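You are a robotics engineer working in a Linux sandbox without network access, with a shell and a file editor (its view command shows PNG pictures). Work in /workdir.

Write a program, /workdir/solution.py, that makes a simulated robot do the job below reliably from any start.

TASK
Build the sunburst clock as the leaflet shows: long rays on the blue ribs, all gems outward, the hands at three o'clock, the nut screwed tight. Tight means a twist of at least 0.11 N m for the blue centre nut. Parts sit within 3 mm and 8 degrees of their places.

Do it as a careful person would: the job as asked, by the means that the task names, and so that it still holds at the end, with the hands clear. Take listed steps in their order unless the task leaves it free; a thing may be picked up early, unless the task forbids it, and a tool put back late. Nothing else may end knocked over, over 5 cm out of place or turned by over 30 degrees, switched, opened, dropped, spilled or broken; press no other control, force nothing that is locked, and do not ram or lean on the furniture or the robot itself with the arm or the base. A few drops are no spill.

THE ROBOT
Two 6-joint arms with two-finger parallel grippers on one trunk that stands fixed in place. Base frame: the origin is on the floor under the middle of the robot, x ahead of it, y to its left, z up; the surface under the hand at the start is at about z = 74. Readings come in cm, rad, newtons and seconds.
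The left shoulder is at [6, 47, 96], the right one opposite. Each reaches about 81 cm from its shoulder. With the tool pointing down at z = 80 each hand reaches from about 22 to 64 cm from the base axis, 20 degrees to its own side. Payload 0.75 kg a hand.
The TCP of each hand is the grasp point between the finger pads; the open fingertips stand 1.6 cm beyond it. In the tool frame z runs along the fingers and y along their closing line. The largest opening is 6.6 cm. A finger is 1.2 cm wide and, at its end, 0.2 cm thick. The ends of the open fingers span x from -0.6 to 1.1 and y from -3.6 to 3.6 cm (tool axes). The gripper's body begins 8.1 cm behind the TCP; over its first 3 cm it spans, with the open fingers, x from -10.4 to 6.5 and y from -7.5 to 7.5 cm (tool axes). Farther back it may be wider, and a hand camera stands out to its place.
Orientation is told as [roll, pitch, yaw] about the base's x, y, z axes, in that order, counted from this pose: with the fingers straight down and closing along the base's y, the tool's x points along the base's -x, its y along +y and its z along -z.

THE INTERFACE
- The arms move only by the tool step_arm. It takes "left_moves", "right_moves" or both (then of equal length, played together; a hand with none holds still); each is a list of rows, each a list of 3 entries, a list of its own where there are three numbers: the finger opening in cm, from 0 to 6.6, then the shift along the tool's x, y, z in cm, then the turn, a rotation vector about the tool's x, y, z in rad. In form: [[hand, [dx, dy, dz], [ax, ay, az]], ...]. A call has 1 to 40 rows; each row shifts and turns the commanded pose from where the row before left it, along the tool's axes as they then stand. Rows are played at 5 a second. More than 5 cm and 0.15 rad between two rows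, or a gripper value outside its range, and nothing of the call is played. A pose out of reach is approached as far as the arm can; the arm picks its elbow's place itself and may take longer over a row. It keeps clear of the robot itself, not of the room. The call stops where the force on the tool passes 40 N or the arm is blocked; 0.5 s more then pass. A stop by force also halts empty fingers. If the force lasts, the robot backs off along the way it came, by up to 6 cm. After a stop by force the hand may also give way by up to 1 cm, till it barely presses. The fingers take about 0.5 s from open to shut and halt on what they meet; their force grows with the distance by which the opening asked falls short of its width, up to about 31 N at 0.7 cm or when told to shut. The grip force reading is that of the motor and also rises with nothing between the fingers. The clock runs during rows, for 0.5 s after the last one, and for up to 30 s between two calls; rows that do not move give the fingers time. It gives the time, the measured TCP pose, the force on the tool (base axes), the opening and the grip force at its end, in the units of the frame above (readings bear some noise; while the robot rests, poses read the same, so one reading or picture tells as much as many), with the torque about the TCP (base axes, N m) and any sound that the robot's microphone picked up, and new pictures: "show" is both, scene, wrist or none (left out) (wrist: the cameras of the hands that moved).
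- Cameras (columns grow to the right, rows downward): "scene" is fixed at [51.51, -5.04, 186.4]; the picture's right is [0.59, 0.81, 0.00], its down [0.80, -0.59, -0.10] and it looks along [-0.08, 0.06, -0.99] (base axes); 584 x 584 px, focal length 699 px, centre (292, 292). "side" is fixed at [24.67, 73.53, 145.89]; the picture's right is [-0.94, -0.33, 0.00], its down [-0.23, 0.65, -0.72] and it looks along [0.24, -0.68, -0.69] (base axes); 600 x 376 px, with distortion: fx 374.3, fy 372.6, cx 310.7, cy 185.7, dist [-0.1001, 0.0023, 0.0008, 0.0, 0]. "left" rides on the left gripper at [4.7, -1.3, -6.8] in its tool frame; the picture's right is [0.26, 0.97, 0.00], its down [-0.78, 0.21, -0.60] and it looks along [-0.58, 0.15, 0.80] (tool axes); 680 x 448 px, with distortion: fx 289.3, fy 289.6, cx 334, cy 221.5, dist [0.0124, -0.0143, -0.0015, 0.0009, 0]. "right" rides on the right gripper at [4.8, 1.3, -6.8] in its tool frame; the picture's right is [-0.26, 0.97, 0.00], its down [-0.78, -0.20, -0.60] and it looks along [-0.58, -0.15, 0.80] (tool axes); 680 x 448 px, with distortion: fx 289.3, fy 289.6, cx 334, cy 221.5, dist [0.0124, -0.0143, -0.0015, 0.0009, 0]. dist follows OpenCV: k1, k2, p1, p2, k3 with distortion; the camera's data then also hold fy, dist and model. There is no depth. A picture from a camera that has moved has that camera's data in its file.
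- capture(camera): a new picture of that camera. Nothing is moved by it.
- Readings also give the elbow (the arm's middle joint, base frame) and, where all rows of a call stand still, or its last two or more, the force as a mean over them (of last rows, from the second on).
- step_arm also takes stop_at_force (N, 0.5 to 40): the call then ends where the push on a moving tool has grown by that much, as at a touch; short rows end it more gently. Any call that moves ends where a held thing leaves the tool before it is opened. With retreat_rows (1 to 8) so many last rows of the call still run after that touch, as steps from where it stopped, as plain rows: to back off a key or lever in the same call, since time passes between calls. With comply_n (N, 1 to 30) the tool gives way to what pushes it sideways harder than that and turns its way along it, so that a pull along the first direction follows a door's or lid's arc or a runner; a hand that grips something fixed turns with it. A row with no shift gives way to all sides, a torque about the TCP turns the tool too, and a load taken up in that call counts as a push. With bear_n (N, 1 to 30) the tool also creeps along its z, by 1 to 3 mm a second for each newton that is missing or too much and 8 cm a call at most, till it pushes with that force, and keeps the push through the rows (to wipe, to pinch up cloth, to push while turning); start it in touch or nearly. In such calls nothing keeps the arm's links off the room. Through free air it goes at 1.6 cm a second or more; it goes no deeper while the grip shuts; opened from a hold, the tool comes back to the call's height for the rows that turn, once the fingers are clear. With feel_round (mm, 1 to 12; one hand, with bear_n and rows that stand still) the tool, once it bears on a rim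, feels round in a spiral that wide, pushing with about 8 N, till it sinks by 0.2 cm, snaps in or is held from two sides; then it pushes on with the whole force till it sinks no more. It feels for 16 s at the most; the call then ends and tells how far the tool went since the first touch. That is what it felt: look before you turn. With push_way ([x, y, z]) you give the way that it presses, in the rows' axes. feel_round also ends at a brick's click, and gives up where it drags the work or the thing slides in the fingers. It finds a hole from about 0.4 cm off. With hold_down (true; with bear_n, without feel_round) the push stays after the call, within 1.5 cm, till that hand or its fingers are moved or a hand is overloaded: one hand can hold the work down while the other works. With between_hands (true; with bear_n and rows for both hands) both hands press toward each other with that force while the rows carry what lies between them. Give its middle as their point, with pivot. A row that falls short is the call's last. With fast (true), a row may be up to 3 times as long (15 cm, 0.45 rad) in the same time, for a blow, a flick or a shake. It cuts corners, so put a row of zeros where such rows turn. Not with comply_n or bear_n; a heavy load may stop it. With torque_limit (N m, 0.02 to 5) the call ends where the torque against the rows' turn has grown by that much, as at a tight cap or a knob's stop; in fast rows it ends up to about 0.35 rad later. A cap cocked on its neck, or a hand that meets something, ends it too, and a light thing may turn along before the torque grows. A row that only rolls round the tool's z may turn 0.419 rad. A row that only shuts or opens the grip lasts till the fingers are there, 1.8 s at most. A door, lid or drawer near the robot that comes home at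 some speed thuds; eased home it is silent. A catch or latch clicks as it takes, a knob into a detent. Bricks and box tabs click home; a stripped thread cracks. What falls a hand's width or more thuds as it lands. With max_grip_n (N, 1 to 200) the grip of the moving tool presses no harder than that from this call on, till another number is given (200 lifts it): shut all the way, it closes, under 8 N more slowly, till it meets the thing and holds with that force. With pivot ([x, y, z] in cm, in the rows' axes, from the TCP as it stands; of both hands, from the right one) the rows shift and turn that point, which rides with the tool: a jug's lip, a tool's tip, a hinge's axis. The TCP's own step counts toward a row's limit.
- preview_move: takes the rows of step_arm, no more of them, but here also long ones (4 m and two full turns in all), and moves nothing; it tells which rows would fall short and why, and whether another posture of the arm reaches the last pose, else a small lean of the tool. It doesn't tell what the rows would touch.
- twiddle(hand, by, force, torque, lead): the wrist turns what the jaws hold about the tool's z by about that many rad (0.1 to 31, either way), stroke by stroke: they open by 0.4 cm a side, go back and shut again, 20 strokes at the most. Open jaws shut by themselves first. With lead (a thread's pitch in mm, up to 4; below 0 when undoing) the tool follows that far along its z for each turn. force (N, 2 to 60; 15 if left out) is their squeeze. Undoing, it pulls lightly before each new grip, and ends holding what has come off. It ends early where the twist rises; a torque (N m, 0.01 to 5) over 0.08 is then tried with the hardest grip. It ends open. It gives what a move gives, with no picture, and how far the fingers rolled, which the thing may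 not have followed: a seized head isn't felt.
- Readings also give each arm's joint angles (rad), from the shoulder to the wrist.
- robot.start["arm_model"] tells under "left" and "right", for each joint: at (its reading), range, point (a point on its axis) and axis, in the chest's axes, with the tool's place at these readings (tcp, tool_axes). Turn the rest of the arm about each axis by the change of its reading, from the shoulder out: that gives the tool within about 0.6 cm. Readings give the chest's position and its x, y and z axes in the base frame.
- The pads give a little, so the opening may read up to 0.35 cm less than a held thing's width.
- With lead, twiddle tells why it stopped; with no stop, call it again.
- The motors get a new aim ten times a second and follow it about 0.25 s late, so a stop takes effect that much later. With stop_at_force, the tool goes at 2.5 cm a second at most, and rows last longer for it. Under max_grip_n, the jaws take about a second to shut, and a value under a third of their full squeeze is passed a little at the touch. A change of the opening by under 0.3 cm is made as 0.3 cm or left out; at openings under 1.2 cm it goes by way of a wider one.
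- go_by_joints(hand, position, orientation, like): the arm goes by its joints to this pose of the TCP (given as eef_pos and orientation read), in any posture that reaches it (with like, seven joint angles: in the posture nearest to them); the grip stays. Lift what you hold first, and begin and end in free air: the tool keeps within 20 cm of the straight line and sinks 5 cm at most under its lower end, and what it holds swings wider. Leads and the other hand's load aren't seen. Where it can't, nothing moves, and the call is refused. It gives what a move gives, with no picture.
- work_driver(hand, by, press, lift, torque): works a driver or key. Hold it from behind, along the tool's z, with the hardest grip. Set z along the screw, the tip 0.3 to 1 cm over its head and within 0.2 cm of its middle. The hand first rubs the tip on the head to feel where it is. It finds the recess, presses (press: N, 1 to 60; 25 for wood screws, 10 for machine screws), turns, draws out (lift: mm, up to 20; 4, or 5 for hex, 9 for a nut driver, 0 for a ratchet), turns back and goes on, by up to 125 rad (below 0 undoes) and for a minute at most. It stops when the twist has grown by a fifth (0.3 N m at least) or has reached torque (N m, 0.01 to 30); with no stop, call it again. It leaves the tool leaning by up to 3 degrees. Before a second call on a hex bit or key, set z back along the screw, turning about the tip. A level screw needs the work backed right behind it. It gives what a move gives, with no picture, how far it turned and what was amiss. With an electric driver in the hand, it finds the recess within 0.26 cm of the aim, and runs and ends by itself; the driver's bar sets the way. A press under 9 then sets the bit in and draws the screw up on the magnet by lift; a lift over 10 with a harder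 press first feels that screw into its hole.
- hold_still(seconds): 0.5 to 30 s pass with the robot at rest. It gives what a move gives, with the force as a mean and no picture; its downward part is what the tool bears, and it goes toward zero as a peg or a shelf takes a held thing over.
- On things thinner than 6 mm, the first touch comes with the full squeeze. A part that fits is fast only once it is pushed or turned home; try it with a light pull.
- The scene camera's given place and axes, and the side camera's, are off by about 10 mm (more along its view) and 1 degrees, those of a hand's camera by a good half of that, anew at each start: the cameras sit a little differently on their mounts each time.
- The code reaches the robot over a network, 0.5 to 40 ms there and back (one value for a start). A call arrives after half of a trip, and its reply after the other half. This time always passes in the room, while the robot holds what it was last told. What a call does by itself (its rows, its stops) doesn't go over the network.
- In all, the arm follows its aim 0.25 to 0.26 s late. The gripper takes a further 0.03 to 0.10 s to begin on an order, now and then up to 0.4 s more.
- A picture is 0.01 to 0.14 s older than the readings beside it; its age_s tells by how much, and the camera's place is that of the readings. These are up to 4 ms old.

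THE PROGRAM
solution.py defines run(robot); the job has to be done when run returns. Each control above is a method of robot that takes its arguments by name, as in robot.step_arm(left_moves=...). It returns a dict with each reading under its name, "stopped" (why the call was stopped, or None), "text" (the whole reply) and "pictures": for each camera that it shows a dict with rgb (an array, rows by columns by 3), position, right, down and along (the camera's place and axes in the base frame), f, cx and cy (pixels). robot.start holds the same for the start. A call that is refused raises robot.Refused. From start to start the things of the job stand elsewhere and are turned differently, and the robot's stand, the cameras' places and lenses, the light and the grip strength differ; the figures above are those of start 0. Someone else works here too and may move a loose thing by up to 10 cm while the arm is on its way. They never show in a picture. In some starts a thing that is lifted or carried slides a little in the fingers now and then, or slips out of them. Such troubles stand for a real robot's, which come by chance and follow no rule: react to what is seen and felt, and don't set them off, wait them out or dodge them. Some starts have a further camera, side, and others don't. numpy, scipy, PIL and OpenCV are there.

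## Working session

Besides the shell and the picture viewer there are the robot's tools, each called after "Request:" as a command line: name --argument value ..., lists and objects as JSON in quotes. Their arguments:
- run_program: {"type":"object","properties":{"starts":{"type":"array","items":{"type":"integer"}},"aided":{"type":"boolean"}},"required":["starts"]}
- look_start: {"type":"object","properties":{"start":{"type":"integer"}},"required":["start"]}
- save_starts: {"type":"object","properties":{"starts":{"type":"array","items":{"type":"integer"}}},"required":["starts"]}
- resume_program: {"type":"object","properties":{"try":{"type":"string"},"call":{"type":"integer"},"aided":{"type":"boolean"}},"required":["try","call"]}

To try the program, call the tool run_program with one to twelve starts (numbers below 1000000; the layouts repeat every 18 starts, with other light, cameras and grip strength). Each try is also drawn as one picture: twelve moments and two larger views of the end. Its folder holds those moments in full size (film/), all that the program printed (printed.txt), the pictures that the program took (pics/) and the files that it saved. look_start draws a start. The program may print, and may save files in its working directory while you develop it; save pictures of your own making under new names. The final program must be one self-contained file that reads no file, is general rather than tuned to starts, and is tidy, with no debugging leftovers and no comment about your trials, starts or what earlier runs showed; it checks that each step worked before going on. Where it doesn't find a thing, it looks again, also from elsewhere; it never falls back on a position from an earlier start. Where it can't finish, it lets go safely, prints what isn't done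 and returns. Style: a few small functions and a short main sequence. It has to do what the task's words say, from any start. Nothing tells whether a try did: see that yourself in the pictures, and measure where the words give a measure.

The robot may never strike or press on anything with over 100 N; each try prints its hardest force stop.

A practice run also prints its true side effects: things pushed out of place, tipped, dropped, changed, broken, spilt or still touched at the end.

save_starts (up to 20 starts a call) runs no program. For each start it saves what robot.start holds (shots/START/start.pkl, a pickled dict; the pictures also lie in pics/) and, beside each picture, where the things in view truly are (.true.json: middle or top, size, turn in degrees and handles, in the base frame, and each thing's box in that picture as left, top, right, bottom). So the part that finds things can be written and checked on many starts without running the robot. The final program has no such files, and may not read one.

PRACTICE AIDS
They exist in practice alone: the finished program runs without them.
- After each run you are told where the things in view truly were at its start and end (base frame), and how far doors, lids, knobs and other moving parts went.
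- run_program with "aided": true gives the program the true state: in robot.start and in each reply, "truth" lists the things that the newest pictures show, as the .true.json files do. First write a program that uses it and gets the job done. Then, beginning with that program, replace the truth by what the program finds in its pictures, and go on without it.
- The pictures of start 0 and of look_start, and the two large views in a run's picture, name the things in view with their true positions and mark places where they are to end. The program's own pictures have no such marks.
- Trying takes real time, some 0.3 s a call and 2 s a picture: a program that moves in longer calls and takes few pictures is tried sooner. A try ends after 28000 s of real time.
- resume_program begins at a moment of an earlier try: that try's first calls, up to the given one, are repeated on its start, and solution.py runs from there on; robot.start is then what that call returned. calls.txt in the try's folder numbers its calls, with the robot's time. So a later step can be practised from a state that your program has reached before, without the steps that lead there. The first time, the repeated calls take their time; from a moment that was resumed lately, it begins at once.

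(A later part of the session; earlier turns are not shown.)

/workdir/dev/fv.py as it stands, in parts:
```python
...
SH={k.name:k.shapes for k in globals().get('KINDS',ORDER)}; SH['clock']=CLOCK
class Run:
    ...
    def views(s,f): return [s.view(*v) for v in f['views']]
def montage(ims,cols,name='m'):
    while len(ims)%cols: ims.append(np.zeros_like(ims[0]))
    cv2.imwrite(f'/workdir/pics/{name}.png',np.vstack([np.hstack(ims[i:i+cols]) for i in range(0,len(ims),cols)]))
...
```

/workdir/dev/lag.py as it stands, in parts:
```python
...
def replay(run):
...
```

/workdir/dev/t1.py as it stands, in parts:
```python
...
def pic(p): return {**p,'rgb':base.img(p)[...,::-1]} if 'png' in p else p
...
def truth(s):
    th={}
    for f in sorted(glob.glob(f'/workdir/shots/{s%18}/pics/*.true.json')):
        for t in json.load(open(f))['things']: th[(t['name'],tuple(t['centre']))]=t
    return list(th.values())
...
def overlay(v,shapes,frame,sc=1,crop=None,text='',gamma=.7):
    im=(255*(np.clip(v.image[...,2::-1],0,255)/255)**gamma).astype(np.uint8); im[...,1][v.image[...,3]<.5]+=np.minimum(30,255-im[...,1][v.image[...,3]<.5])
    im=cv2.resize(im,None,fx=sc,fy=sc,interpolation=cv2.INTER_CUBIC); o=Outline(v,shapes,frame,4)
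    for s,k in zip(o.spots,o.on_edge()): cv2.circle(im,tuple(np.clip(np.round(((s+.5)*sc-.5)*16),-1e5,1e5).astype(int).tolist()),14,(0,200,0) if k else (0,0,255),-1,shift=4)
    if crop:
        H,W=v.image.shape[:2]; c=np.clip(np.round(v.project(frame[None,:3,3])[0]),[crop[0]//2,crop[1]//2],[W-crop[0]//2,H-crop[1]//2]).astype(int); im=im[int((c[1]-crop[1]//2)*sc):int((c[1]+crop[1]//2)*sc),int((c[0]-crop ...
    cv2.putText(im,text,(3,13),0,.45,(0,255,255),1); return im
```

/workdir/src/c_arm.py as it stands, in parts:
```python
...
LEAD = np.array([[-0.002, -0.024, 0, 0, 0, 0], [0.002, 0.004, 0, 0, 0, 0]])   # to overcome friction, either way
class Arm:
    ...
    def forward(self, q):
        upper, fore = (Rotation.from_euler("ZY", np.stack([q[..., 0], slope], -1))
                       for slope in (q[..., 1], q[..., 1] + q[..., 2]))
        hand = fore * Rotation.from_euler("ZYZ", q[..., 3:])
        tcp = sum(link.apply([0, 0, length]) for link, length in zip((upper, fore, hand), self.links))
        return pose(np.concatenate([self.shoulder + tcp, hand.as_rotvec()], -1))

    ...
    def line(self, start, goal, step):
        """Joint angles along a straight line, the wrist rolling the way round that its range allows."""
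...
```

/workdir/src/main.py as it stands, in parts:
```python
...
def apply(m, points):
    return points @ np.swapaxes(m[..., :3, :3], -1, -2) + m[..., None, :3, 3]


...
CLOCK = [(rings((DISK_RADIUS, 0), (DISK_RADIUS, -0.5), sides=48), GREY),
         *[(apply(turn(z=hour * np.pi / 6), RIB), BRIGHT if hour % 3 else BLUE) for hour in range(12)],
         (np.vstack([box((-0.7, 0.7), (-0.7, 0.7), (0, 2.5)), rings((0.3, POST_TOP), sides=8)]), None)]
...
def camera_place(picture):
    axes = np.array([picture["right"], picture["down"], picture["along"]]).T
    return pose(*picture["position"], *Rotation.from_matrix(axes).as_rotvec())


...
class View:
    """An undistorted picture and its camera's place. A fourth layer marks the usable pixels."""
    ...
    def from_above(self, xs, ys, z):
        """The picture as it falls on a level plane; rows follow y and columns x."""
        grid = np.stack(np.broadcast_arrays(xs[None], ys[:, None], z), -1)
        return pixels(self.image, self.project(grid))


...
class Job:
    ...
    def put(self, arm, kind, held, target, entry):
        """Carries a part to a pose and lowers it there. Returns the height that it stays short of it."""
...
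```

Request:
run_program --starts '[17]' --aided true

```text
start 17: the program ran to its end; ended at 2071 s after 772 calls; force stops 0; side effects: none; picture: runs/012_start17/film.png
truly, at the start (base frame, cm): long ray middle [50.6, 40.0, 75.8], turned -33.0 degrees; short ray middle [29.6, -38.1, 75.8], turned 142.0 degrees; short ray middle [34.6, -31.4, 75.8], turned -88.0 degrees; long ray middle [53.8, 28.5, 75.8], turned -91.0 degrees; short ray middle [37.9, -22.9, 75.8], turned 42.0 degrees; short ray middle [29.1, -19.9, 75.8], turned -143.0 degrees; long ray middle [53.8, 23.5, 75.8], turned -90.0 degrees; short ray middle [31.2, 40.8, 75.8], turned 155.0 degrees; short ray middle [28.4, 30.7, 75.8], turned -28.0 degrees; long ray middle [53.7, 16.2, 75.8], turned -1.0 degrees; short ray middle [38.1, 26.7, 75.8], turned -41.0 degrees; short ray middle [39.8, 18.6, 75.8], turned 89.0 degrees; clock dial middle [53.2, -24.7, 75.7], turned -169.0 degrees; hour hand middle [51.4, -45.5, 75.4], turned -169.0 degrees; minute hand middle [44.2, -38.5, 75.4], turned -90.0 degrees; blue centre nut middle [44.3, 30.4, 76.1], turned 147.0 degrees
truly, at the end (base frame, cm): long ray middle [50.5, 40.1, 75.8], turned -33.0 degrees; short ray middle [34.1, -31.1, 75.8], turned -88.0 degrees; long ray middle [53.5, 28.8, 75.8], turned -91.0 degrees; short ray middle [37.5, -22.6, 75.8], turned 42.0 degrees; short ray middle [28.7, -19.6, 75.8], turned -144.0 degrees; long ray middle [53.5, 23.8, 75.8], turned -90.0 degrees; short ray middle [30.9, 41.1, 75.8], turned 155.0 degrees; short ray middle [28.0, 31.1, 75.8], turned -28.0 degrees; long ray middle [53.4, 16.5, 75.8], turned -1.0 degrees; short ray middle [37.7, 27.1, 75.8], turned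 -41.0 degrees; short ray middle [39.0, 23.5, 75.8], turned 103.0 degrees; clock dial middle [52.6, -24.3, 75.7], turned -170.0 degrees; hour hand middle [50.9, -45.2, 75.4], turned -169.0 degrees; minute hand middle [43.8, -37.5, 75.4], turned -85.0 degrees; blue centre nut middle [43.9, 30.8, 76.1], turned 147.0 degrees; red project board middle [43.6, -1.2, 75.3], turned -90.0 degrees
cpu 25 sim 2070.9 calls 773
```

```bash
cd /workdir/runs/012_start17; grep TRY trace.txt | cut -d' ' -f4- | sed 's/  */ /g; s/\[ /[/g; s/long ray/L/; s/minute hand/M/' | sed -E 's/([0-9]\.[0-9])[0-9]+/\1/g' ; grep '!!' trace.txt | cut -c1-260 | head -8
```

```text
L 1 span 55.6 m 0 d (0, 0) k 5 e0 [-0.0 -1.3 1.0] e1 [-2.0 -3.5 6.7] Fz 17.0
L 1 span 55.6 m 1 d (0, 0) k 5 e0 [1.4 0.8 0.1] e1 [-1.1 -0.7 0.5] Fz 10.8
L 1 span 55.6 m 2 d (0, 0) k 5 e0 [-0.7 0.0 -0.3] e1 [0.0 0.4 0.5] Fz 1.8
L 1 span 55.8 m 0 d (0, 0.1) k 1 e0 [0.4 1.7 1.5] e1 [-1.4 0.1 0.7] Fz 11.3
L 1 span 55.8 m 1 d (0, 0.1) k 2 e0 [0.1 1.9 0.2] e1 [0.0 1.1 0.8] Fz 9.7
L 1 span 55.8 m 2 d (0, 0.1) k 3 e0 [-0.4 1.0 0.5] e1 [-1.2 -1.5 0.5] Fz 6.7
L 1 span 56.2 m 0 d (0, -0.1) k 5 e0 [0.3 -0.3 0.3 ] e1 [-0.7 -0.8 -0.3 ] Fz 12.6
L 1 span 56.2 m 1 d (0, -0.1) k 5 e0 [2.0 0.3 -3.5] e1 [-2.5 -5. 5.8] Fz 12.6
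L 1 span 56.2 m 2 d (0, -0.1) k 5 e0 [1.3 -0.0 -2.8] e1 [1.0 1.8 0.1] Fz 2.4
L 1 span 56.0 m 0 d (0.1, 0) k 5 e0 [2.1 -1.5 -1.2] e1 [-0.9 -2.0 5.4] Fz 15.6
L 1 span 56.0 m 1 d (0.1, 0) k 3 e0 [1.0 -0.0 1.2] e1 [0.1 -0.7 -0.1] Fz 11.9
L 1 span 56.0 m 2 d (0.1, 0) k 1 e0 [1.2 -0.2 -0.0] e1 [1. 1.4 -0.5] Fz 5.9
L 1 span 56.3 m 0 d (-0.1, 0) k 5 e0 [0.0 0.3 -0.8] e1 [-1.2 -0.5 0.0] Fz 11.7
L 1 span 56.3 m 1 d (-0.1, 0) k 5 e0 [-1.5 0.6 -0.5] e1 [-0.9 -0.6 -0.3] Fz 13.5
L 1 span 56.3 m 2 d (-0.1, 0) k 3 e0 [-1. 0.3 1.0] e1 [-0.9 -0.4 -0.2] Fz 0.9
L 1 span 55.8 m 0 d (0, 0.3) k 5 e0 [0.4 3.5 -1.3] e1 [-1.6 1.3 5.7] Fz 16.9
L 1 span 55.8 m 1 d (0, 0.3) k 4 e0 [0.3 3.2 -0.1] e1 [0.0 0.7 0.4] Fz 9.5
L 1 span 55.8 m 2 d (0, 0.3) k 5 e0 [-0.2 3.2 0.1] e1 [1.2 2.3 0.4] Fz 3.8
L 1 span 56.3 m 0 d (0, -0.3) k 3 e0 [-0.4 -2.5 0.0] e1 [-1.4 -3.6 5.5] Fz 17.6
L 1 span 56.3 m 1 d (0, -0.3) k 5 e0 [0.2 -2.6 -4.3] e1 [-2.2 -4.2 5.7] Fz 15.3
L 1 span 56.3 m 2 d (0, -0.3) k 5 e0 [0.3 -1.9 -2.4] e1 [0.6 -0.4 0.5] Fz 3.1
L 1 span 55.9 m 0 d (0.3, 0) k 5 e0 [2.8 -1.5 0.9] e1 [2.1 -0.7 2.1] Fz 15.6
L 1 span 55.9 m 1 d (0.3, 0) k 5 e0 [0.5 -3.2 2.8] e1 [1.0 -0.5 1.9] Fz 12.6
L 1 span 55.9 m 2 d (0.3, 0) k 5 e0 [2. 0.1 0.1] e1 [8.1 -0.1 2.3] Fz 9.6
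L 1 span 58.2 m 0 d (-0.3, 0) k 2 e0 [-2.7 0.0 -1.4] e1 [-3.7 -1.3 4.8 ] Fz 15.3
L 1 span 58.2 m 1 d (-0.3, 0) k 3 e0 [-3.3 0.4 -0.5] e1 [-5.9 -3.0 5.1] Fz 11.7
L 1 span 58.2 m 2 d (-0.3, 0) k 5 e0 [-0.5 2.1 -0.6] e1 [-3.8 1.0 5. ] Fz 8.4
L 3 span 58.4 m 0 d (0, 0) k 3 e0 [-0.1 0.2 1.0] e1 [0.7 0.2 0.1] Fz 7.4
L 3 span 58.4 m 1 d (0, 0) k 2 e0 [0.5 -0.2 0.7] e1 [0.4 1.8 -0.2 ] Fz 7.2
L 3 span 58.4 m 2 d (0, 0) k 5 e0 [0.3 0.3 0.5] e1 [1.4 2.0 -0.7] Fz 13.0
L 3 span 57.7 m 0 d (0, 0.1) k 5 e0 [-1.1 1.1 -5.4] e1 [2.0 2.4 3.9] Fz 13.9
L 3 span 57.7 m 1 d (0, 0.1) k 5 e0 [-1.0 2.1 -0.3] e1 [1.6 1.9 -0.1] Fz 9.2
L 3 span 57.7 m 2 d (0, 0.1) k 5 e0 [-0.7 1.4 1.1] e1 [-0.3 -0.0 -0.4 ] Fz 10.9
L 3 span 56.8 m 0 d (0, -0.1) k 5 e0 [1.2 -2.1 -1.9] e1 [2.2 2.1 5.8] Fz 9.9
L 3 span 56.8 m 1 d (0, -0.1) k 5 e0 [-2.4 0.4 -1.2] e1 [-0.0 0.7 0.4 ] Fz 8.2
L 3 span 56.8 m 2 d (0, -0.1) k 5 e0 [0.4 -1.3 1.5] e1 [1.6 0.8 2.0] Fz 4.9
L 3 span 57.0 m 0 d (0.1, 0) k 5 e0 [0.6 -0.4 -3.1] e1 [4.2 0.5 0.1] Fz 7.8
L 3 span 57.0 m 1 d (0.1, 0) k 4 e0 [1.2 -0.0 0.6] e1 [3.5 4.4 3.8] Fz 8.5
L 3 span 57.0 m 2 d (0.1, 0) k 5 e0 [3.0 1.8 1.4] e1 [0.5 -1.8 -2.2] Fz 1.4
L 3 span 55.6 m 0 d (-0.1, 0) k 5 e0 [-2.1 0.2 -0.4] e1 [-0.2 0.5 1.1] Fz 15.5
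L 3 span 55.6 m 1 d (-0.1, 0) k 4 e0 [-1.8 -0.1 -1.0] e1 [0.5 1.7 4.8] Fz 11.8
L 3 span 55.6 m 2 d (-0.1, 0) k 5 e0 [-0.2 1.4 1.4 ] e1 [0.2 1.2 1.5] Fz 3.9
L 3 span 59.1 m 0 d (0, 0.3) k 4 e0 [0.6 3.0 0.0] e1 [2.9 4. 5.6 ] Fz 5.9
L 3 span 59.1 m 1 d (0, 0.3) k 3 e0 [0.1 3.6 0.3] e1 [5.9 3.6 4.2] Fz 7.9
L 3 span 59.1 m 2 d (0, 0.3) k 5 e0 [0.7 3.5 2.4] e1 [6.6 0.2 -1.3] Fz 0.8
L 3 span 56.2 m 0 d (0, -0.3) k 5 e0 [0.4 -1.0 1.6] e1 [2.1 -1.3 2.9] Fz 9.4
L 3 span 56.2 m 1 d (0, -0.3) k 3 e0 [-0.0 -3.0 -0.4] e1 [3.3 1.4 2.4] Fz 7.1
L 3 span 56.2 m 2 d (0, -0.3) k 5 e0 [-0.1 -6.4 -4.4] e1 [-1.1 -1.5 -0.8] Fz 9.4
L 3 span 55.9 m 0 d (0.3, 0) k 3 e0 [3.0 -0.1 0.0] e1 [5.7 0.4 5.9] Fz 11.5
L 3 span 55.9 m 1 d (0.3, 0) k 5 e0 [1.0 -3.8 -1.8 ] e1 [7.5 1.8 5.8] Fz 10.5
L 3 span 55.9 m 2 d (0.3, 0) k 5 e0 [1.9 0.5 -0.9] e1 [-1.4 -3.7 2.6] Fz 1.8
L 3 span 57.8 m 0 d (-0.3, 0) k 5 e0 [-3.0 -0.8 -3.8] e1 [0.8 1.2 4.7] Fz 8.6
L 3 span 57.8 m 1 d (-0.3, 0) k 5 e0 [-3.4 -0.9 -2.2] e1 [1.7 0.6 4.4] Fz 7.1
L 3 span 57.8 m 2 d (-0.3, 0) k 5 e0 [-2.1 1.9 1.6] e1 [0.5 0.6 3.9] Fz 9.2
M 0 span 57.6 m 0 d (0, 0) k 4 e0 [0.0 -0.5 -0.0] e1 [-1.2 0.6 -6.3] Fz 3.2
M 0 span 57.6 m 1 d (0, 0) k 5 e0 [-0.3 0.7 0.8] e1 [3.0 2.9 -1.9] Fz -0.1
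M 0 span 57.6 m 2 d (0, 0) k 2 e0 [0.5 -0.3 0.5] e1 [-0.3 -3.5 -54.9] Fz 2.1
M 0 span 57.6 m 0 d (0, 0.1) k 4 e0 [0.2 1.8 -0.0] e1 [0.9 1.7 -5.4 ] Fz 2.5
M 0 span 57.6 m 1 d (0, 0.1) k 1 e0 [0.1 1.0 0.6] e1 [0.6 2.6 -8.5] Fz -2.4
M 0 span 57.6 m 2 d (0, 0.1) k 4 e0 [0.3 1.1 1.5] e1 [3.0 3.1 -56.4] Fz 7.0
M 0 span 57.7 m 0 d (0, -0.1) k 5 e0 [-0.5 -1.9 -0.2] e1 [-1.1 -0.6 -7.0] Fz 2.0
M 0 span 57.7 m 1 d (0, -0.1) k 5 e0 [1.0 -1.1 0.1] e1 [-1.0 -0.4 -1.4] Fz -1.4
M 0 span 57.7 m 2 d (0, -0.1) k 2 e0 [-0.3 -1.4 -1.1 ] e1 [0.9 -6.4 -54.5] Fz 2.0
M 0 span 57.9 m 0 d (0.1, 0) k 5 e0 [1.2 1.7 0.7] e1 [0.9 0.3 -4.5] Fz 2.8
M 0 span 57.9 m 1 d (0.1, 0) k 3 e0 [1.6 -0.1 2.0] e1 [-0.0 -2.5 -9.9] Fz -2.7
M 0 span 57.9 m 2 d (0.1, 0) k 5 e0 [0.6 0.9 2.6] e1 [4.2 -9.1 -54.9] Fz 4.5
M 0 span 57.7 m 0 d (-0.1, 0) k 5 e0 [-0.8 0.7 2.3] e1 [-2.1 -0.9 -8.0] Fz 2.2
M 0 span 57.7 m 1 d (-0.1, 0) k 2 e0 [-0.9 -0.0 1.1] e1 [-0.2 -0.4 -3.8] Fz -1.3
M 0 span 57.7 m 2 d (-0.1, 0) k 1 e0 [-1.8 0.5 -0.1] e1 [5.8 0.6 -46.3] Fz 2.1
M 0 span 58.0 m 0 d (0, 0.3) k 5 e0 [-0.1 1.6 0.2] e1 [2.4 5.1 -4.6] Fz 3.3
M 0 span 58.0 m 1 d (0, 0.3) k 5 e0 [0.7 2.4 -0.5] e1 [2.3 4.9 -2.4] Fz -1.1
M 0 span 58.0 m 2 d (0, 0.3) k 5 e0 [0.7 1.3 -3.1] e1 [-0.1 -1.6 -55.0] Fz 7.5
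M 0 span 57.3 m 0 d (0, -0.3) k 4 e0 [0.1 -2.5 1.2 ] e1 [0.8 -2.0 -4.1 ] Fz 2.0
M 0 span 57.3 m 1 d (0, -0.3) k 5 e0 [0.3 -2.5 0.4] e1 [-1.2 -3.4 -8.5] Fz -2.4
M 0 span 57.3 m 2 d (0, -0.3) k 5 e0 [-0.2 -1.8 0.0] e1 [2.5 2.6 -53.7] Fz 7.6
M 0 span 58.0 m 0 d (0.3, 0) k 4 e0 [3.1 0.3 -1.5] e1 [2.8 -0.9 -6.6] Fz 2.1
M 0 span 58.0 m 1 d (0.3, 0) k 5 e0 [2.6 1.5 0.4] e1 [4.6 2.6 -2.2] Fz -1.4
M 0 span 58.0 m 2 d (0.3, 0) k 5 e0 [2.9 0.7 -2.2] e1 [10.1 0.2 -43.3] Fz 1.6
M 0 span 57.6 m 0 d (-0.3, 0) k 5 e0 [-2.9 -1.5 -3.4] e1 [-4.0 0.1 -4.2] Fz 2.1
M 0 span 57.6 m 1 d (-0.3, 0) k 5 e0 [-4.3 0.2 -0.5] e1 [-1.5 1.2 -6.3] Fz -1.2
M 0 span 57.6 m 2 d (-0.3, 0) k 4 e0 [-3.4 0.0 -0.4] e1 [-5.0 -5.6 -54.5] Fz 6.3
dial 0 span 57.5 m 0 d (0, 0) k 5 e0 [-0.6 -2.3 -1.4] e1 [-1.6 -0.0 -4.6] Fz 5.0
dial 0 span 57.5 m 1 d (0, 0) k 2 e0 [-0.5 -0.1 0.1] e1 [-1.5 1.1 -5.9] Fz 3.7
dial 0 span 57.5 m 2 d (0, 0) k 1 e0 [0.1 -0.1 0.9] e1 [3.9 3.2 -11.2] Fz 5.7
dial 0 span 58.1 m 0 d (0, 0.1) k 5 e0 [0.3 0.9 0.1] e1 [1.2 0.9 -5.4] Fz 6.8
dial 0 span 58.1 m 1 d (0, 0.1) k 5 e0 [1.2 2.1 1.1] e1 [-0.1 2.1 -6.2] Fz 5.9
dial 0 span 58.1 m 2 d (0, 0.1) k 5 e0 [-0.6 1.3 -2.1] e1 [6.4 -6.6 -13.8] Fz 3.3
dial 0 span 58.0 m 0 d (0, -0.1) k 2 e0 [0.3 -1.6 -0.5] e1 [0.7 -4.2 -8.5] Fz 2.6
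dial 0 span 58.0 m 1 d (0, -0.1) k 5 e0 [0.3 -1.6 -1.9] e1 [1.3 0.1 -1.5] Fz 4.5
dial 0 span 58.0 m 2 d (0, -0.1) k 5 e0 [0.0 -1.3 -1.9] e1 [6.3 1.6 -8.1] Fz 1.2
dial 0 span 59.2 m 0 d (0.1, 0) k 5 e0 [1.4 -0.1 0.3] e1 [1.6 0.7 -4.9] Fz 5.1
dial 0 span 59.2 m 1 d (0.1, 0) k 5 e0 [1.4 0.6 -2.3] e1 [2.5 1.1 -5.3] Fz 4.4
dial 0 span 59.2 m 2 d (0.1, 0) k 5 e0 [1.1 0.3 1.2] e1 [7.9 1.5 -11.0] Fz 0.7
dial 0 span 59.5 m 0 d (-0.1, 0) k 5 e0 [-1.2 0.3 5.9] e1 [0.5 1.5 -4.6] Fz 6.5
dial 0 span 59.5 m 1 d (-0.1, 0) k 5 e0 [-0.0 0.4 5.9] e1 [-1.5 1.3 -8.0] Fz 7.4
dial 0 span 59.5 m 2 d (-0.1, 0) k 5 e0 [-3.3 -1.6 -9.9] e1 [-0.1 -6.2 -14.4] Fz 2.3
[63 137s] !! step_arm stopped in row 2 (left hand): it sank and bears again, or is held from two sides; the commanded pose is now the measured one ['the left tool went since the first touch: [-0.1, 0.12, -0.53]', 'stopped in row 2 (left hand): it sank and bear
[77 182s] !! step_arm None ['the left tool went since the first touch: [0.21, -0.08, -0.04]']
[100 233s] !! step_arm stopped in row 2 (left hand): it sank and bears again, or is held from two sides; the commanded pose is now the measured one ['the left tool went since the first touch: [-0.46, 0.1, -0.6]', 'stopped in row 2 (left hand): it sank and bear
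[117 283s] !! step_arm None ['the left tool went since the first touch: [-0.14, 0.03, -0.02]']
[138 328s] !! step_arm stopped in row 2 (left hand): it sank and bears again, or is held from two sides; the commanded pose is now the measured one ['the left tool went since the first touch: [0.02, 0.01, -0.34]', 'stopped in row 2 (left hand): it sank and bea
[160 379s] !! step_arm stopped in row 2 (left hand): it sank and bears again, or is held from two sides; the commanded pose is now the measured one ['the left tool went since the first touch: [0.02, 0.21, -0.53]', 'stopped in row 2 (left hand): it sank and bea
[181 425s] !! step_arm stopped in row 2 (left hand): it sank and bears again, or is held from two sides; the commanded pose is now the measured one ['the left tool went since the first touch: [-0.25, 0.09, -0.53]', 'stopped in row 2 (left hand): it sank and be
[204 486s] !! step_arm None ['the left tool went since the first touch: [-0.04, 0.59, -0.14]']
```

```bash
cd /workdir/runs/012_start17; grep -n "route\|fit _run\|fit trials" trace.txt | sed 's/  */ /g; s/\[ /[/g' | cut -c1-150 | sed -n '1,4p;10,14p;20,28p;34,38p'; grep '!!' trace.txt | cut -c1-200 | sed -n '19,22p'; cd ../../dev; python3 - <<'E'
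from fv import *
r=Run('012_start17'); F=[f for f in r.fits if f['by']=='trials']
montage([overlay(r.views(f)[-1],SH[f['name']],f['pose'],.6,None,f"{f['n']} {f['support']:.2f}",gamma=1) for f in [F[i] for i in (0,8,9,17,18,20,27,31)]],4)
E
```

```text
35:[32 64s] route long ray [50.82 40.1 75.63] left grip [-1.17 0. 1.32] tilt 0 to [43.8 7.95 77.73] True
38:[35 83s] route long ray [50.61 40.57 75.56] left grip [-1.17 0. 1.32] tilt 0 to [43.8 7.95 77.73] True
42:[42 93s] fit trials long ray 1 sup 0.71 sc 290 at [43.53 7.78 80.24] moved [-0.16 0.03 0.2 -0.27 1.16 0.34]
47:[65 140s] fit trials long ray 1 sup 0.69 sc 271 at [43.78 7.9 80.4 ] moved [-0.16 0.02 0.2 -0.44 2.17 0.18]
77:[183 427s] fit trials long ray 1 sup 0.62 sc 252 at [43.69 7.88 80.67] moved [-0.09 0.03 0.25 -0.22 2.96 -0.02]
82:[206 488s] fit trials long ray 1 sup 0.43 sc 136 at [44.79 9.35 79.24] moved [-0.07 0.04 0.02 0.09 10.03 -0.31]
93:[230 552s] route long ray [50.62 40.62 75.5 ] left grip [-2.34 0. 1.23] tilt 26 to [43.83 -10.25 77.73] True
96:[232 558s] route long ray [50.49 40.62 75.52] left grip [-2.34 0. 1.23] tilt 26 to [43.83 -10.25 77.73] True
100:[240 574s] fit trials long ray 1 sup 0.85 sc 441 at [43.63 -9.9 79.76] moved [-0.01 -0.01 -0.13 0.08 5.49 0.26]
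130:[368 903s] fit trials long ray 1 sup 0.78 sc 434 at [43.96 -10.1 80.71] moved [0.02 -0.04 -0.38 0.06 13.81 -0.31]
135:[389 960s] fit trials long ray 1 sup 0.84 sc 471 at [43.36 -9.73 78.93] moved [-0.04 -0.03 -0.14 -0.1 17.88 -0.49]
140:[410 1014s] fit trials long ray 1 sup 0.37 sc 280 at [43.76 -10.54 80.46] moved [0.3 -0.02 -0.22 0.36 6.76 1.48]
151:[439 1089s] route minute hand [42.57 -38.15 75.05] right grip [-0.4 -0.23 1.91] tilt 6 to [43.82 -1.15 80.75] True
154:[442 1101s] route minute hand [41.89 -37.73 75.08] right grip [-0.4 -0.23 1.91] tilt 6 to [43.82 -1.15 80.75] True
158:[452 1123s] fit trials minute hand 1 sup 0.93 sc 180 at [43.96 -0.41 85.34] moved [0.01 0.04 0. -0.1 -0.46 -0.11]
163:[471 1171s] fit trials minute hand 1 sup 0.35 sc 89 at [43.98 -1.27 84.37] moved [0.12 0.04 -0.12 0.23 -0.37 -5.77]
168:[488 1229s] fit trials minute hand 1 sup 0.32 sc 78 at [44.14 -2.17 83.67] moved [-0.04 0.04 -0.01 0.22 -1.28 -8.46]
173:[508 1293s] fit trials minute hand 1 sup 0.13 sc 34 at [44.68 -3.18 83.06] moved [-0.06 -0.2 -0.05 0.27 -0.42 -6.9 ]
207:[641 1688s] route dial [53.82 -24.4 75.05] right grip [-0.4 -0.23 2.31] tilt 6 to [43.82 -1.15 78.35] True
210:[643 1696s] route dial [53.15 -24.06 75.23] right grip [-0.4 -0.23 2.31] tilt 6 to [43.82 -1.15 78.35] True
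214:[651 1710s] fit trials dial 1 sup 0.67 sc 179 at [44.13 -2.49 83.61] moved [0.01 -0.03 -0.01 0.78 0.04 0.13]
219:[669 1780s] fit trials dial 1 sup 0.75 sc 172 at [43.75 -1.57 83.43] moved [0.04 0.12 0.11 3.42 0.45 -1.87]
224:[694 1861s] fit trials dial 1 sup 0.73 sc 177 at [43.63 -1.1 84.47] moved [0.08 0.12 0.16 3.12 -0.46 -1.91]
[469 1168s] !! step_arm stopped in row 2 (right hand): it sank and bears again, or is held from two sides; the commanded pose is now the measured one ['the right tool went since the first touch: [-0.1
[486 1226s] !! step_arm None ['the right tool went since the first touch: [0.02, 0.37, -0.09]']
[506 1289s] !! step_arm None ['the right tool went since the first touch: [-0.33, -0.22, -0.14]']
[527 1358s] !! step_arm None ['the right tool went since the first touch: [-0.2, -0.64, -0.04]']
```

View /workdir/pics/m.png

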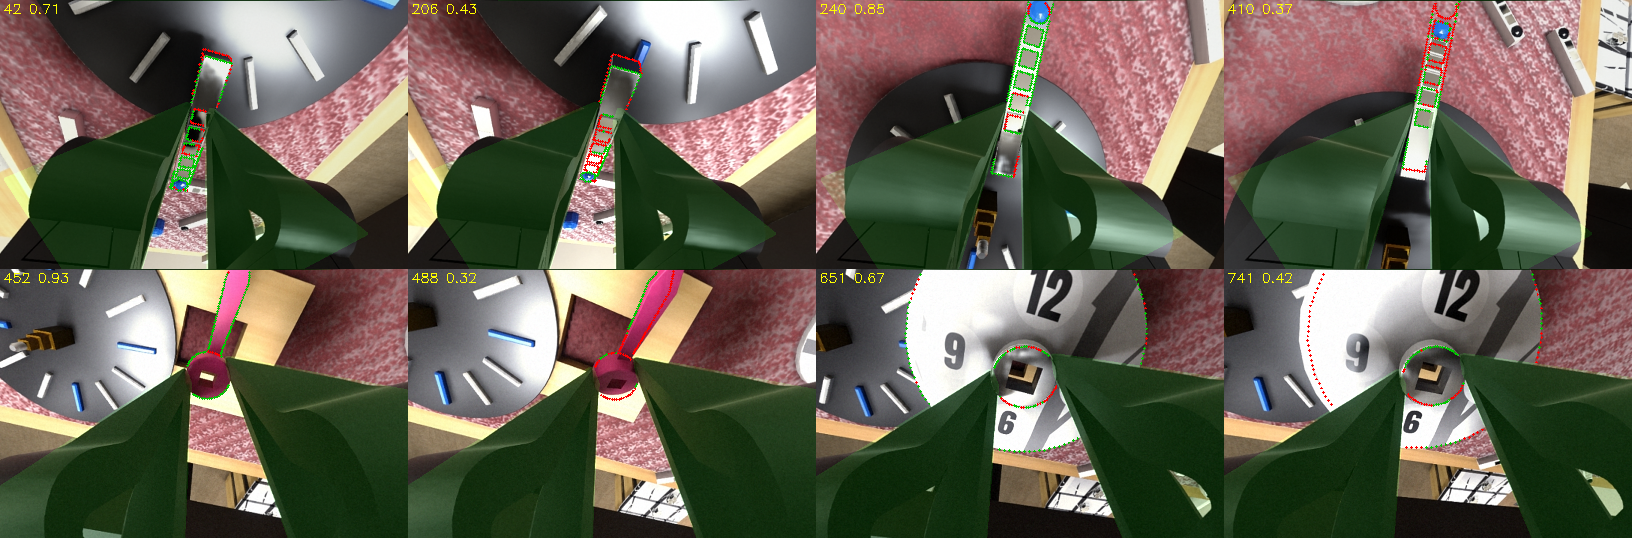

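```bash
cd /workdir/dev; sed -n '140,150p' ../runs/012_start17/trace.txt | sed 's/  */ /g; s/\[ /[/g' | cut -c1-170; python3 - <<'E'
from fv import *
r=Run('012_start17')
for e in r.log[425:441]:
    R_=e['reply']
    if 'time' in R_: print(e['n'],R_['left_eef_pos'],R_['left_orientation'],R_['left_wrist_force'],R_['left_opening'],len(e['kw'].get('left_moves',[])))
ims=[cv2.resize(base.img(p),(510,336)) for e in r.log[405:441] for p in e['reply']['pictures'].values()][:3]
montage(ims,3)
for e in r.log:
    for t in e['reply'].get('truth',[]) if isinstance(e['reply'].get('truth'),list) else []:
        if 'board' in t['name'] or 'body' in t['name'] or e['n']==42 and 'long' in t['name']: print(e['n'],t)
E
```

```text
[410 1014s] fit trials long ray 1 sup 0.37 sc 280 at [43.76 -10.54 80.46] moved [0.3 -0.02 -0.22 0.36 6.76 1.48]
[416 1026s] TRY long ray 3 span 57.8 m 0 d (-0.3, 0) k 5 e0 [-3.07 -0.89 -3.85] e1 [0.8 1.2 4.75] Fz 8.6
[423 1042s] TRY long ray 3 span 57.8 m 1 d (-0.3, 0) k 5 e0 [-3.47 -0.91 -2.27] e1 [1.7 0.61 4.45] Fz 7.1
[431 1072s] !! step_arm None ['the left tool went since the first touch: [-0.16, -0.09, -0.08]']
[431 1072s] TRY long ray 3 span 57.8 m 2 d (-0.3, 0) k 5 e0 [-2.11 1.91 1.63] e1 [0.51 0.64 3.99] Fz 9.2
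[434 1083s] fit put long ray 1 sup 0.70 sc 387 at [51.19 42.19 77.53] moved [0.05 -0.04 0.4 -0. -3.15 -0.29]
[435 1084s] glide left [49.23 38.66 77.42] err mm [-0.22 0.88 0.86] deg [0.26 0.1 0.15] lag [6.32 16.01 -2.77] F [0.9, -0.5, 2.3]
[436 1085s] glide left [49.23 38.66 76.77] err mm [-0.49 -0.09 0.99] deg [-0.07 0.2 0.06] lag [5.88 15.89 -1.85] F [1.1, -0.2, 3.0]
[437 1086s] glide left [49.23 38.66 76.22] err mm [-0.09 0.05 3.39] deg [0.23 0.12 -0.29] lag [5.81 15.93 1.58] F [-4.0, 0.8, 11.3]
[437 1086s] put long ray 0.139212718339067
[438 1087s] grip 2.6 2.6 [49.41 38.46 76.59]
425 [43.5, -7.63, 80.0] [-0.033, 0.562, 1.496] [2.6, -2.5, 1.0] 1.2 3
426 [43.5, -7.69, 79.89] [-0.024, 0.572, 1.497] [-4.5, 5.0, 1.6] 1.2 6
427 [43.16, -7.63, 79.63] [-0.019, 0.566, 1.499] [-4.8, 5.5, 2.2] 1.2 6
428 [43.02, -7.6, 79.73] [-0.023, 0.56, 1.498] [-6.4, 7.9, 2.1] 1.2 7
429 [43.53, -7.75, 79.94] [-0.03, 0.569, 1.497] [-0.3, 1.3, 2.8] 1.2 7
430 [43.48, -7.74, 79.78] [-0.031, 0.571, 1.492] [-1.0, -0.2, 2.0] 1.2 2
431 [43.39, -8.01, 79.07] [-0.037, 0.6, 1.478] [-7.8, 2.3, 9.2] 1.2 2
432 [44.9, -6.23, 79.82] [-0.016, 0.541, 1.517] [-0.4, 0.6, 2.2] 1.2 10
433 [50.06, 39.55, 78.3] [-0.018, 0.466, -2.182] [0.7, -0.5, 3.2] 1.2 37
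435 [49.34, 38.13, 77.56] [-0.009, 0.402, -2.189] [0.9, -0.5, 2.3] 1.2 3
436 [49.31, 38.03, 76.92] [-0.007, 0.396, -2.19] [1.1, -0.2, 3.0] 1.2 2
437 [49.35, 38.04, 76.61] [-0.009, 0.401, -2.197] [-4.0, 0.8, 11.3] 1.2 2
438 [49.54, 37.83, 76.64] [0.0, 0.403, -2.201] [-3.1, 0.5, 8.9] 2.6 3
439 [49.87, 39.42, 81.39] [-0.016, 0.412, -2.19] [0.2, 0.4, -5.2] 2.6 4
440 [20.29, 68.36, 104.92] [0.016, 0.01, -0.026] [-1.6, -3.0, -2.6] 2.6 25
42 {'name': 'long ray', 'centre': [43.3, 7.5, 80.3], 'size': [1.3, 9.8, 1.5], 'yaw': 0.0, 'tilt': 1, 'foot_top_z': [79.5, 81.1]}
42 {'name': 'long ray', 'centre': [53.8, 28.5, 75.8], 'size': [1.3, 9.8, 1.5], 'yaw': -91.0, 'tilt': 0, 'foot_top_z': [75.0, 76.5]}
42 {'name': 'long ray', 'centre': [53.8, 23.5, 75.8], 'size': [1.3, 9.8, 1.5], 'yaw': -90.0, 'tilt': 0, 'foot_top_z': [75.0, 76.5]}
42 {'name': 'long ray', 'centre': [53.7, 16.2, 75.8], 'size': [1.3, 9.8, 1.5], 'yaw': -1.0, 'tilt': 0, 'foot_top_z': [75.0, 76.5]}
```

View /workdir/runs/012_start17/film.png

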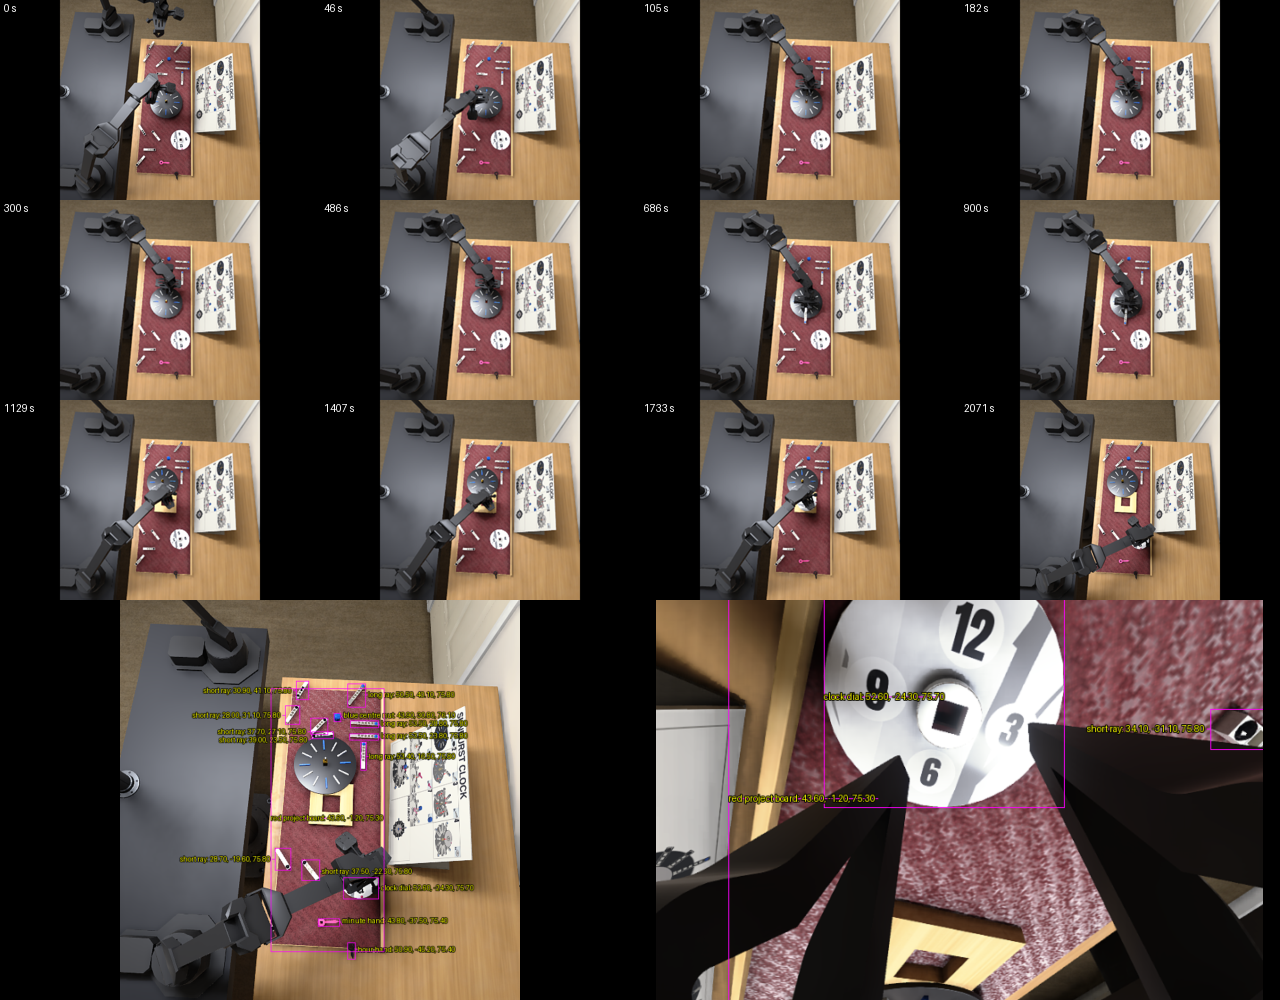

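```bash
cd /workdir/dev; python3 - <<'E'
from fv import *
from lag import replay
np.set_printoptions(precision=1,suppress=True,linewidth=200)
r=Run('012_start17')
for f in [f for f in r.fits if f['by']=='trials'][:18]:
    T=r.log[f['n']]['reply']['truth']; t=min(T,key=lambda t:norm(np.array(t['centre'])-f['pose'][:3,3])); p=f['pose']
    print(f['n'],'fit-truth mm',10*(apply(p,np.array([[0,0,.17]]))[0]-t['centre']),'tilt fit %.1f true'%np.degrees(np.arccos(p[2,2])),t['tilt'],'yaw %.1f'%(np.degrees(np.arctan2(p[1,0],p[0,0]))-90),t['yaw'])
D=replay('/workdir/runs/012_start17')['left']; prev=None
for d in D:
    if 43<=d['n']<=62 or 241<=d['n']<=250:
        a=d['arm']; c=a.forward(d['path'][-1]); m=a.forward(d['q']); print(d['n'],len(d['path'])-1,'cmd',10*(c[:3,3]-[43,5,80]),'meas',10*(m[:3,3]-[43,5,80]),'lag',1000*(d['q']-d['path'][-1]))
E
```

```text
42 fit-truth mm [2.3 2.8 1.1] tilt fit 0.5 true 1 yaw -0.1 0.0
65 fit-truth mm [2.8 3.  0.7] tilt fit 1.0 true 0 yaw -0.2 -1.0
79 fit-truth mm [ 2.5  3.2 -0.1] tilt fit 0.9 true 0 yaw -0.2 0.0
102 fit-truth mm [2.1 3.3 0.4] tilt fit 0.4 true 0 yaw 0.1 0.0
119 fit-truth mm [2.3 3.6 0.1] tilt fit 1.0 true 1 yaw -0.0 0.0
140 fit-truth mm [2.6 3.3 0.6] tilt fit 0.8 true 1 yaw -0.0 0.0
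162 fit-truth mm [2.6 3.2 0.4] tilt fit 0.4 true 0 yaw 0.6 0.0
183 fit-truth mm [2.9 2.8 0.4] tilt fit 0.6 true 0 yaw 0.1 0.0
206 fit-truth mm [1.9 3.7 0.1] tilt fit 6.3 true 6 yaw 0.9 1.0
240 fit-truth mm [4.3 2.8 0.3] tilt fit 6.5 true 5 yaw -179.5 -179.0
258 fit-truth mm [ 4.3  2.8 -0.2] tilt fit 3.8 true 2 yaw -179.9 -180.0
281 fit-truth mm [3.9 3.1 0.2] tilt fit 4.1 true 2 yaw -180.9 179.0
304 fit-truth mm [ 4.   0.9 -0.2] tilt fit 0.6 true 7 yaw -178.4 -180.0
326 fit-truth mm [ 4.4  2.7 -0. ] tilt fit 5.6 true 4 yaw -181.4 179.0
348 fit-truth mm [4.  0.3 2.9] tilt fit 15.0 true 4 yaw -177.5 -180.0
368 fit-truth mm [ 4.5  1.7 -2.2] tilt fit 9.8 true 10 yaw -182.4 178.0
389 fit-truth mm [3.6 2.6 1. ] tilt fit 5.3 true 4 yaw -180.2 180.0
410 fit-truth mm [ 4.6 -0.1  2.3] tilt fit 11.0 true 7 yaw -177.8 180.0
43 3 cmd [ 8.  15.5 -0.5] meas [ 7.3 15.3 -1.1] lag [-1.7  2.9 -3.3  1.2  4.4  4.9]
44 6 cmd [ 4.4 12.8 -0.8] meas [ 7.4 13.4  1.5] lag [ 2.4 -0.2 -7.5  6.9  3.2  0.3]
45 6 cmd [ 3.3 13.2 -2.2] meas [ 4.5 15.1 -1.2] lag [ 2.1 -1.6 -0.2  5.1  4.5 -3. ]
46 6 cmd [ 3.4 13.2 -3. ] meas [ 4.  14.  -1.3] lag [-1.1 -0.6 -4.7  8.6  8.7 -4.9]
47 7 cmd [ 5.8 14.2 -2.7] meas [ 6.6 14.1 -0.3] lag [-1.1 -1.9 -4.8  5.9  6.   2.4]
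48 15 cmd [  4.2  13.6 -21.1] meas [ 8.8 12.  -5.6] lag [  1.8 -19.2 -17.2   7.   21.8   6.9]
49 11 cmd [ 4.1 13.9 11.4] meas [ 7.4 13.4 13.3] lag [  1.8   9.4 -24.9   6.1  16.3   2.8]
50 3 cmd [ 2.4 15.1 -3.3] meas [ 5.2 15.1 -0.2] lag [  0.9   0.9 -12.6   8.2   8.9   3.1]
51 6 cmd [ 1.9 13.7 -4.5] meas [ 4. 15.  0.] lag [ 2.2 -5.  -5.9  6.3 10.9  3.7]
52 6 cmd [ 2.6 13.3 -5.2] meas [ 5.8 13.  -1.5] lag [  2.9   3.8 -20.5   3.2  15.8   7.5]
53 6 cmd [ 2.6 13.6 -5.5] meas [ 6.2 12.6 -2.6] lag [  2.8   3.3 -16.7   2.2   6.6   1.6]
54 7 cmd [ 1.8 14.8 -4.7] meas [ 4.4 15.6 -1.2] lag [  2.6  -0.1 -11.9   5.3  12.5   1.5]
55 24 cmd [  3.7  15.8 -22.2] meas [  6.   13.  -11.8] lag [ -2.6 -13.1 -11.1   6.7  11.    4.8]
56 11 cmd [ 5.7 15.4 11.4] meas [ 6.8 13.5 13.1] lag [ -3.9   7.7 -20.7   9.   14.   -1.7]
57 3 cmd [ 4.1 16.  -3.1] meas [ 6.8 14.2 -0.6] lag [ -0.9   9.7 -27.8   6.6  18.2  -1.4]
58 6 cmd [ 0.9 14.5 -3.9] meas [ 4.9 13.5 -1.5] lag [  2.7   7.7 -23.5   4.1  12.3   1. ]
59 7 cmd [ 1.6 15.2 -3.8] meas [ 3.3 15.4 -3.3] lag [  1.3  10.4 -22.2   3.4  19.9  -0.1]
60 7 cmd [ 3.4 15.5 -2.8] meas [ 5.3 15.1 -1.3] lag [  0.8   7.2 -19.6   3.5  16.    3.8]
61 7 cmd [ 2.6 13.5 -2.4] meas [ 5.2 13.4 -1.7] lag [  1.5   9.7 -21.5   5.4  15.6  -0.4]
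62 2 cmd [ 3.5 14.8 -5.5] meas [ 5.3 13.4 -3.6] lag [ -1.2   6.1 -18.7   5.6  12.1  -0.1]
241 4 cmd [   3.7 -149.3   23.8] meas [   4.3 -131.6   -6.6] lag [ 19.9 -17.2 129.9 -32.6 -69.   77. ]
242 6 cmd [  -3.  -148.8    9.6] meas [   2.8 -133.4    1.1] lag [ 24.  -49.6 129.6 -33.2 -68.   75.7]
243 6 cmd [  -3.1 -148.6    7.9] meas [   3.  -132.9   -1.1] lag [ 24.4 -49.9 132.2 -33.3 -70.9  77.4]
244 15 cmd [  -3.6 -148.2  -11. ] meas [   2.9 -133.7  -13. ] lag [ 24.6 -58.4 129.  -38.2 -66.2  75.2]
245 10 cmd [  -2.2 -144.3   15.8] meas [   2.  -130.     4.9] lag [ 21.6 -43.5 124.6 -31.8 -65.7  70.7]
246 6 cmd [  -2.5 -147.6    8.8] meas [   2.8 -132.    -2. ] lag [ 22.9 -48.5 135.2 -33.4 -76.4  80.4]
247 6 cmd [  -1.3 -147.7    8.5] meas [   2.5 -133.5   -1.4] lag [ 20.1 -49.4 133.7 -32.  -71.8  73.4]
248 21 cmd [  -0.6 -146.4   -9.5] meas [   4.5 -133.5  -13.4] lag [ 22.1 -55.3 131.  -43.7 -73.9  78.8]
249 9 cmd [  -3.  -144.8   15.8] meas [   3.6 -128.3    5.8] lag [ 27.3 -48.5 132.4 -35.6 -68.1  76.5]
250 2 cmd [  -4.1 -149.3    7.9] meas [   1.7 -134.8   -0.7] lag [ 22.9 -45.6 122.2 -32.1 -66.4  74.3]
```

```bash
cd /workdir
cd dev; python3 - <<'E'
from fv import *
r=Run('009_start0'); st=[x for x in r.recs if x['what']=='state'][0]; p=pic(r.log[3]['reply']['pictures']['scene']); v=View(p,st['shift']@camera_place(p)); c=st['clock'][:3,3]
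xs=np.arange(-26,34,.125); ys=np.arange(-56,56,.125)
im=v.from_above(xs+c[0],ys+c[1],c[2]-2.1)[...,2::-1].clip(0,255).astype(np.uint8).transpose(1,0,2)[::-1,::-1].copy()
for x in range(-25,34,5): j=len(xs)-1-int((x+26)*8); cv2.line(im,(0,j),(900,j),(0,255,0),1) if x%10==0 else 0; cv2.putText(im,str(x),(0,j+4),0,.4,(255,255,0))
for y in range(-50,56,10): j=len(ys)-1-int((y+56)*8); cv2.line(im,(j,0),(j,480),(0,255,0),1); cv2.putText(im,str(y),(j,12),0,.4,(255,255,0))
s=cv2.imread('/workdir/start0/pics/000_side.png'); s=cv2.resize(s,None,fx=480/s.shape[0],fy=480/s.shape[0])
cv2.imwrite('/workdir/pics/m.png',np.hstack([im,s]))
for s in (7,13,1,2,3,4,5,8,12,14,15,16):
    T=truth(s); mh=[t for t in T if t['name']=='minute hand'][0]['centre']
    print(s,[(t['name'],round(t['centre'][0]-mh[0]+.6,1),round(t['centre'][1]-mh[1]-37.2,1),t['centre'][2],t['yaw'],t['tilt']) for t in T if t['tilt']>3 or t['centre'][2]<75.2])
E
```

```text
7 [('long ray', 9.8, 45.1, 74.6, 79.0, 90), ('short ray', -17.8, -20.2, 74.6, 25.0, 90), ('short ray', -17.4, 42.8, 74.6, -15.0, 90)]
13 [('short ray', -16.9, -34.1, 74.8, 180.0, 0)]
1 [('short ray', -17.2, 15.5, 75.5, -149.0, 18)]
2 [('short ray', -16.9, -35.1, 75.5, 37.0, 18)]
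3 [('long ray', 6.3, 44.5, 75.5, 134.0, 12), ('short ray', -16.5, 17.4, 75.7, -41.0, 20)]
4 [('short ray', -16.7, -26.4, 75.6, -69.0, 14), ('short ray', -16.5, 38.9, 75.7, 62.0, 16)]
5 [('long ray', 8.3, 44.2, 75.6, -152.0, 11)]
8 [('hour hand', 11.1, -45.0, 75.0, 141.0, 21)]
12 [('short ray', -8.2, 44.6, 75.5, 141.0, 13)]
14 [('long ray', 2.7, 44.5, 75.5, -123.0, 14), ('short ray', -16.7, -11.4, 75.6, -70.0, 14), ('short ray', -16.6, 17.9, 75.7, 135.0, 18)]
15 [('short ray', -16.6, -26.4, 75.6, 154.0, 26)]
16 [('short ray', -16.6, 20.1, 75.7, -77.0, 14)]
```

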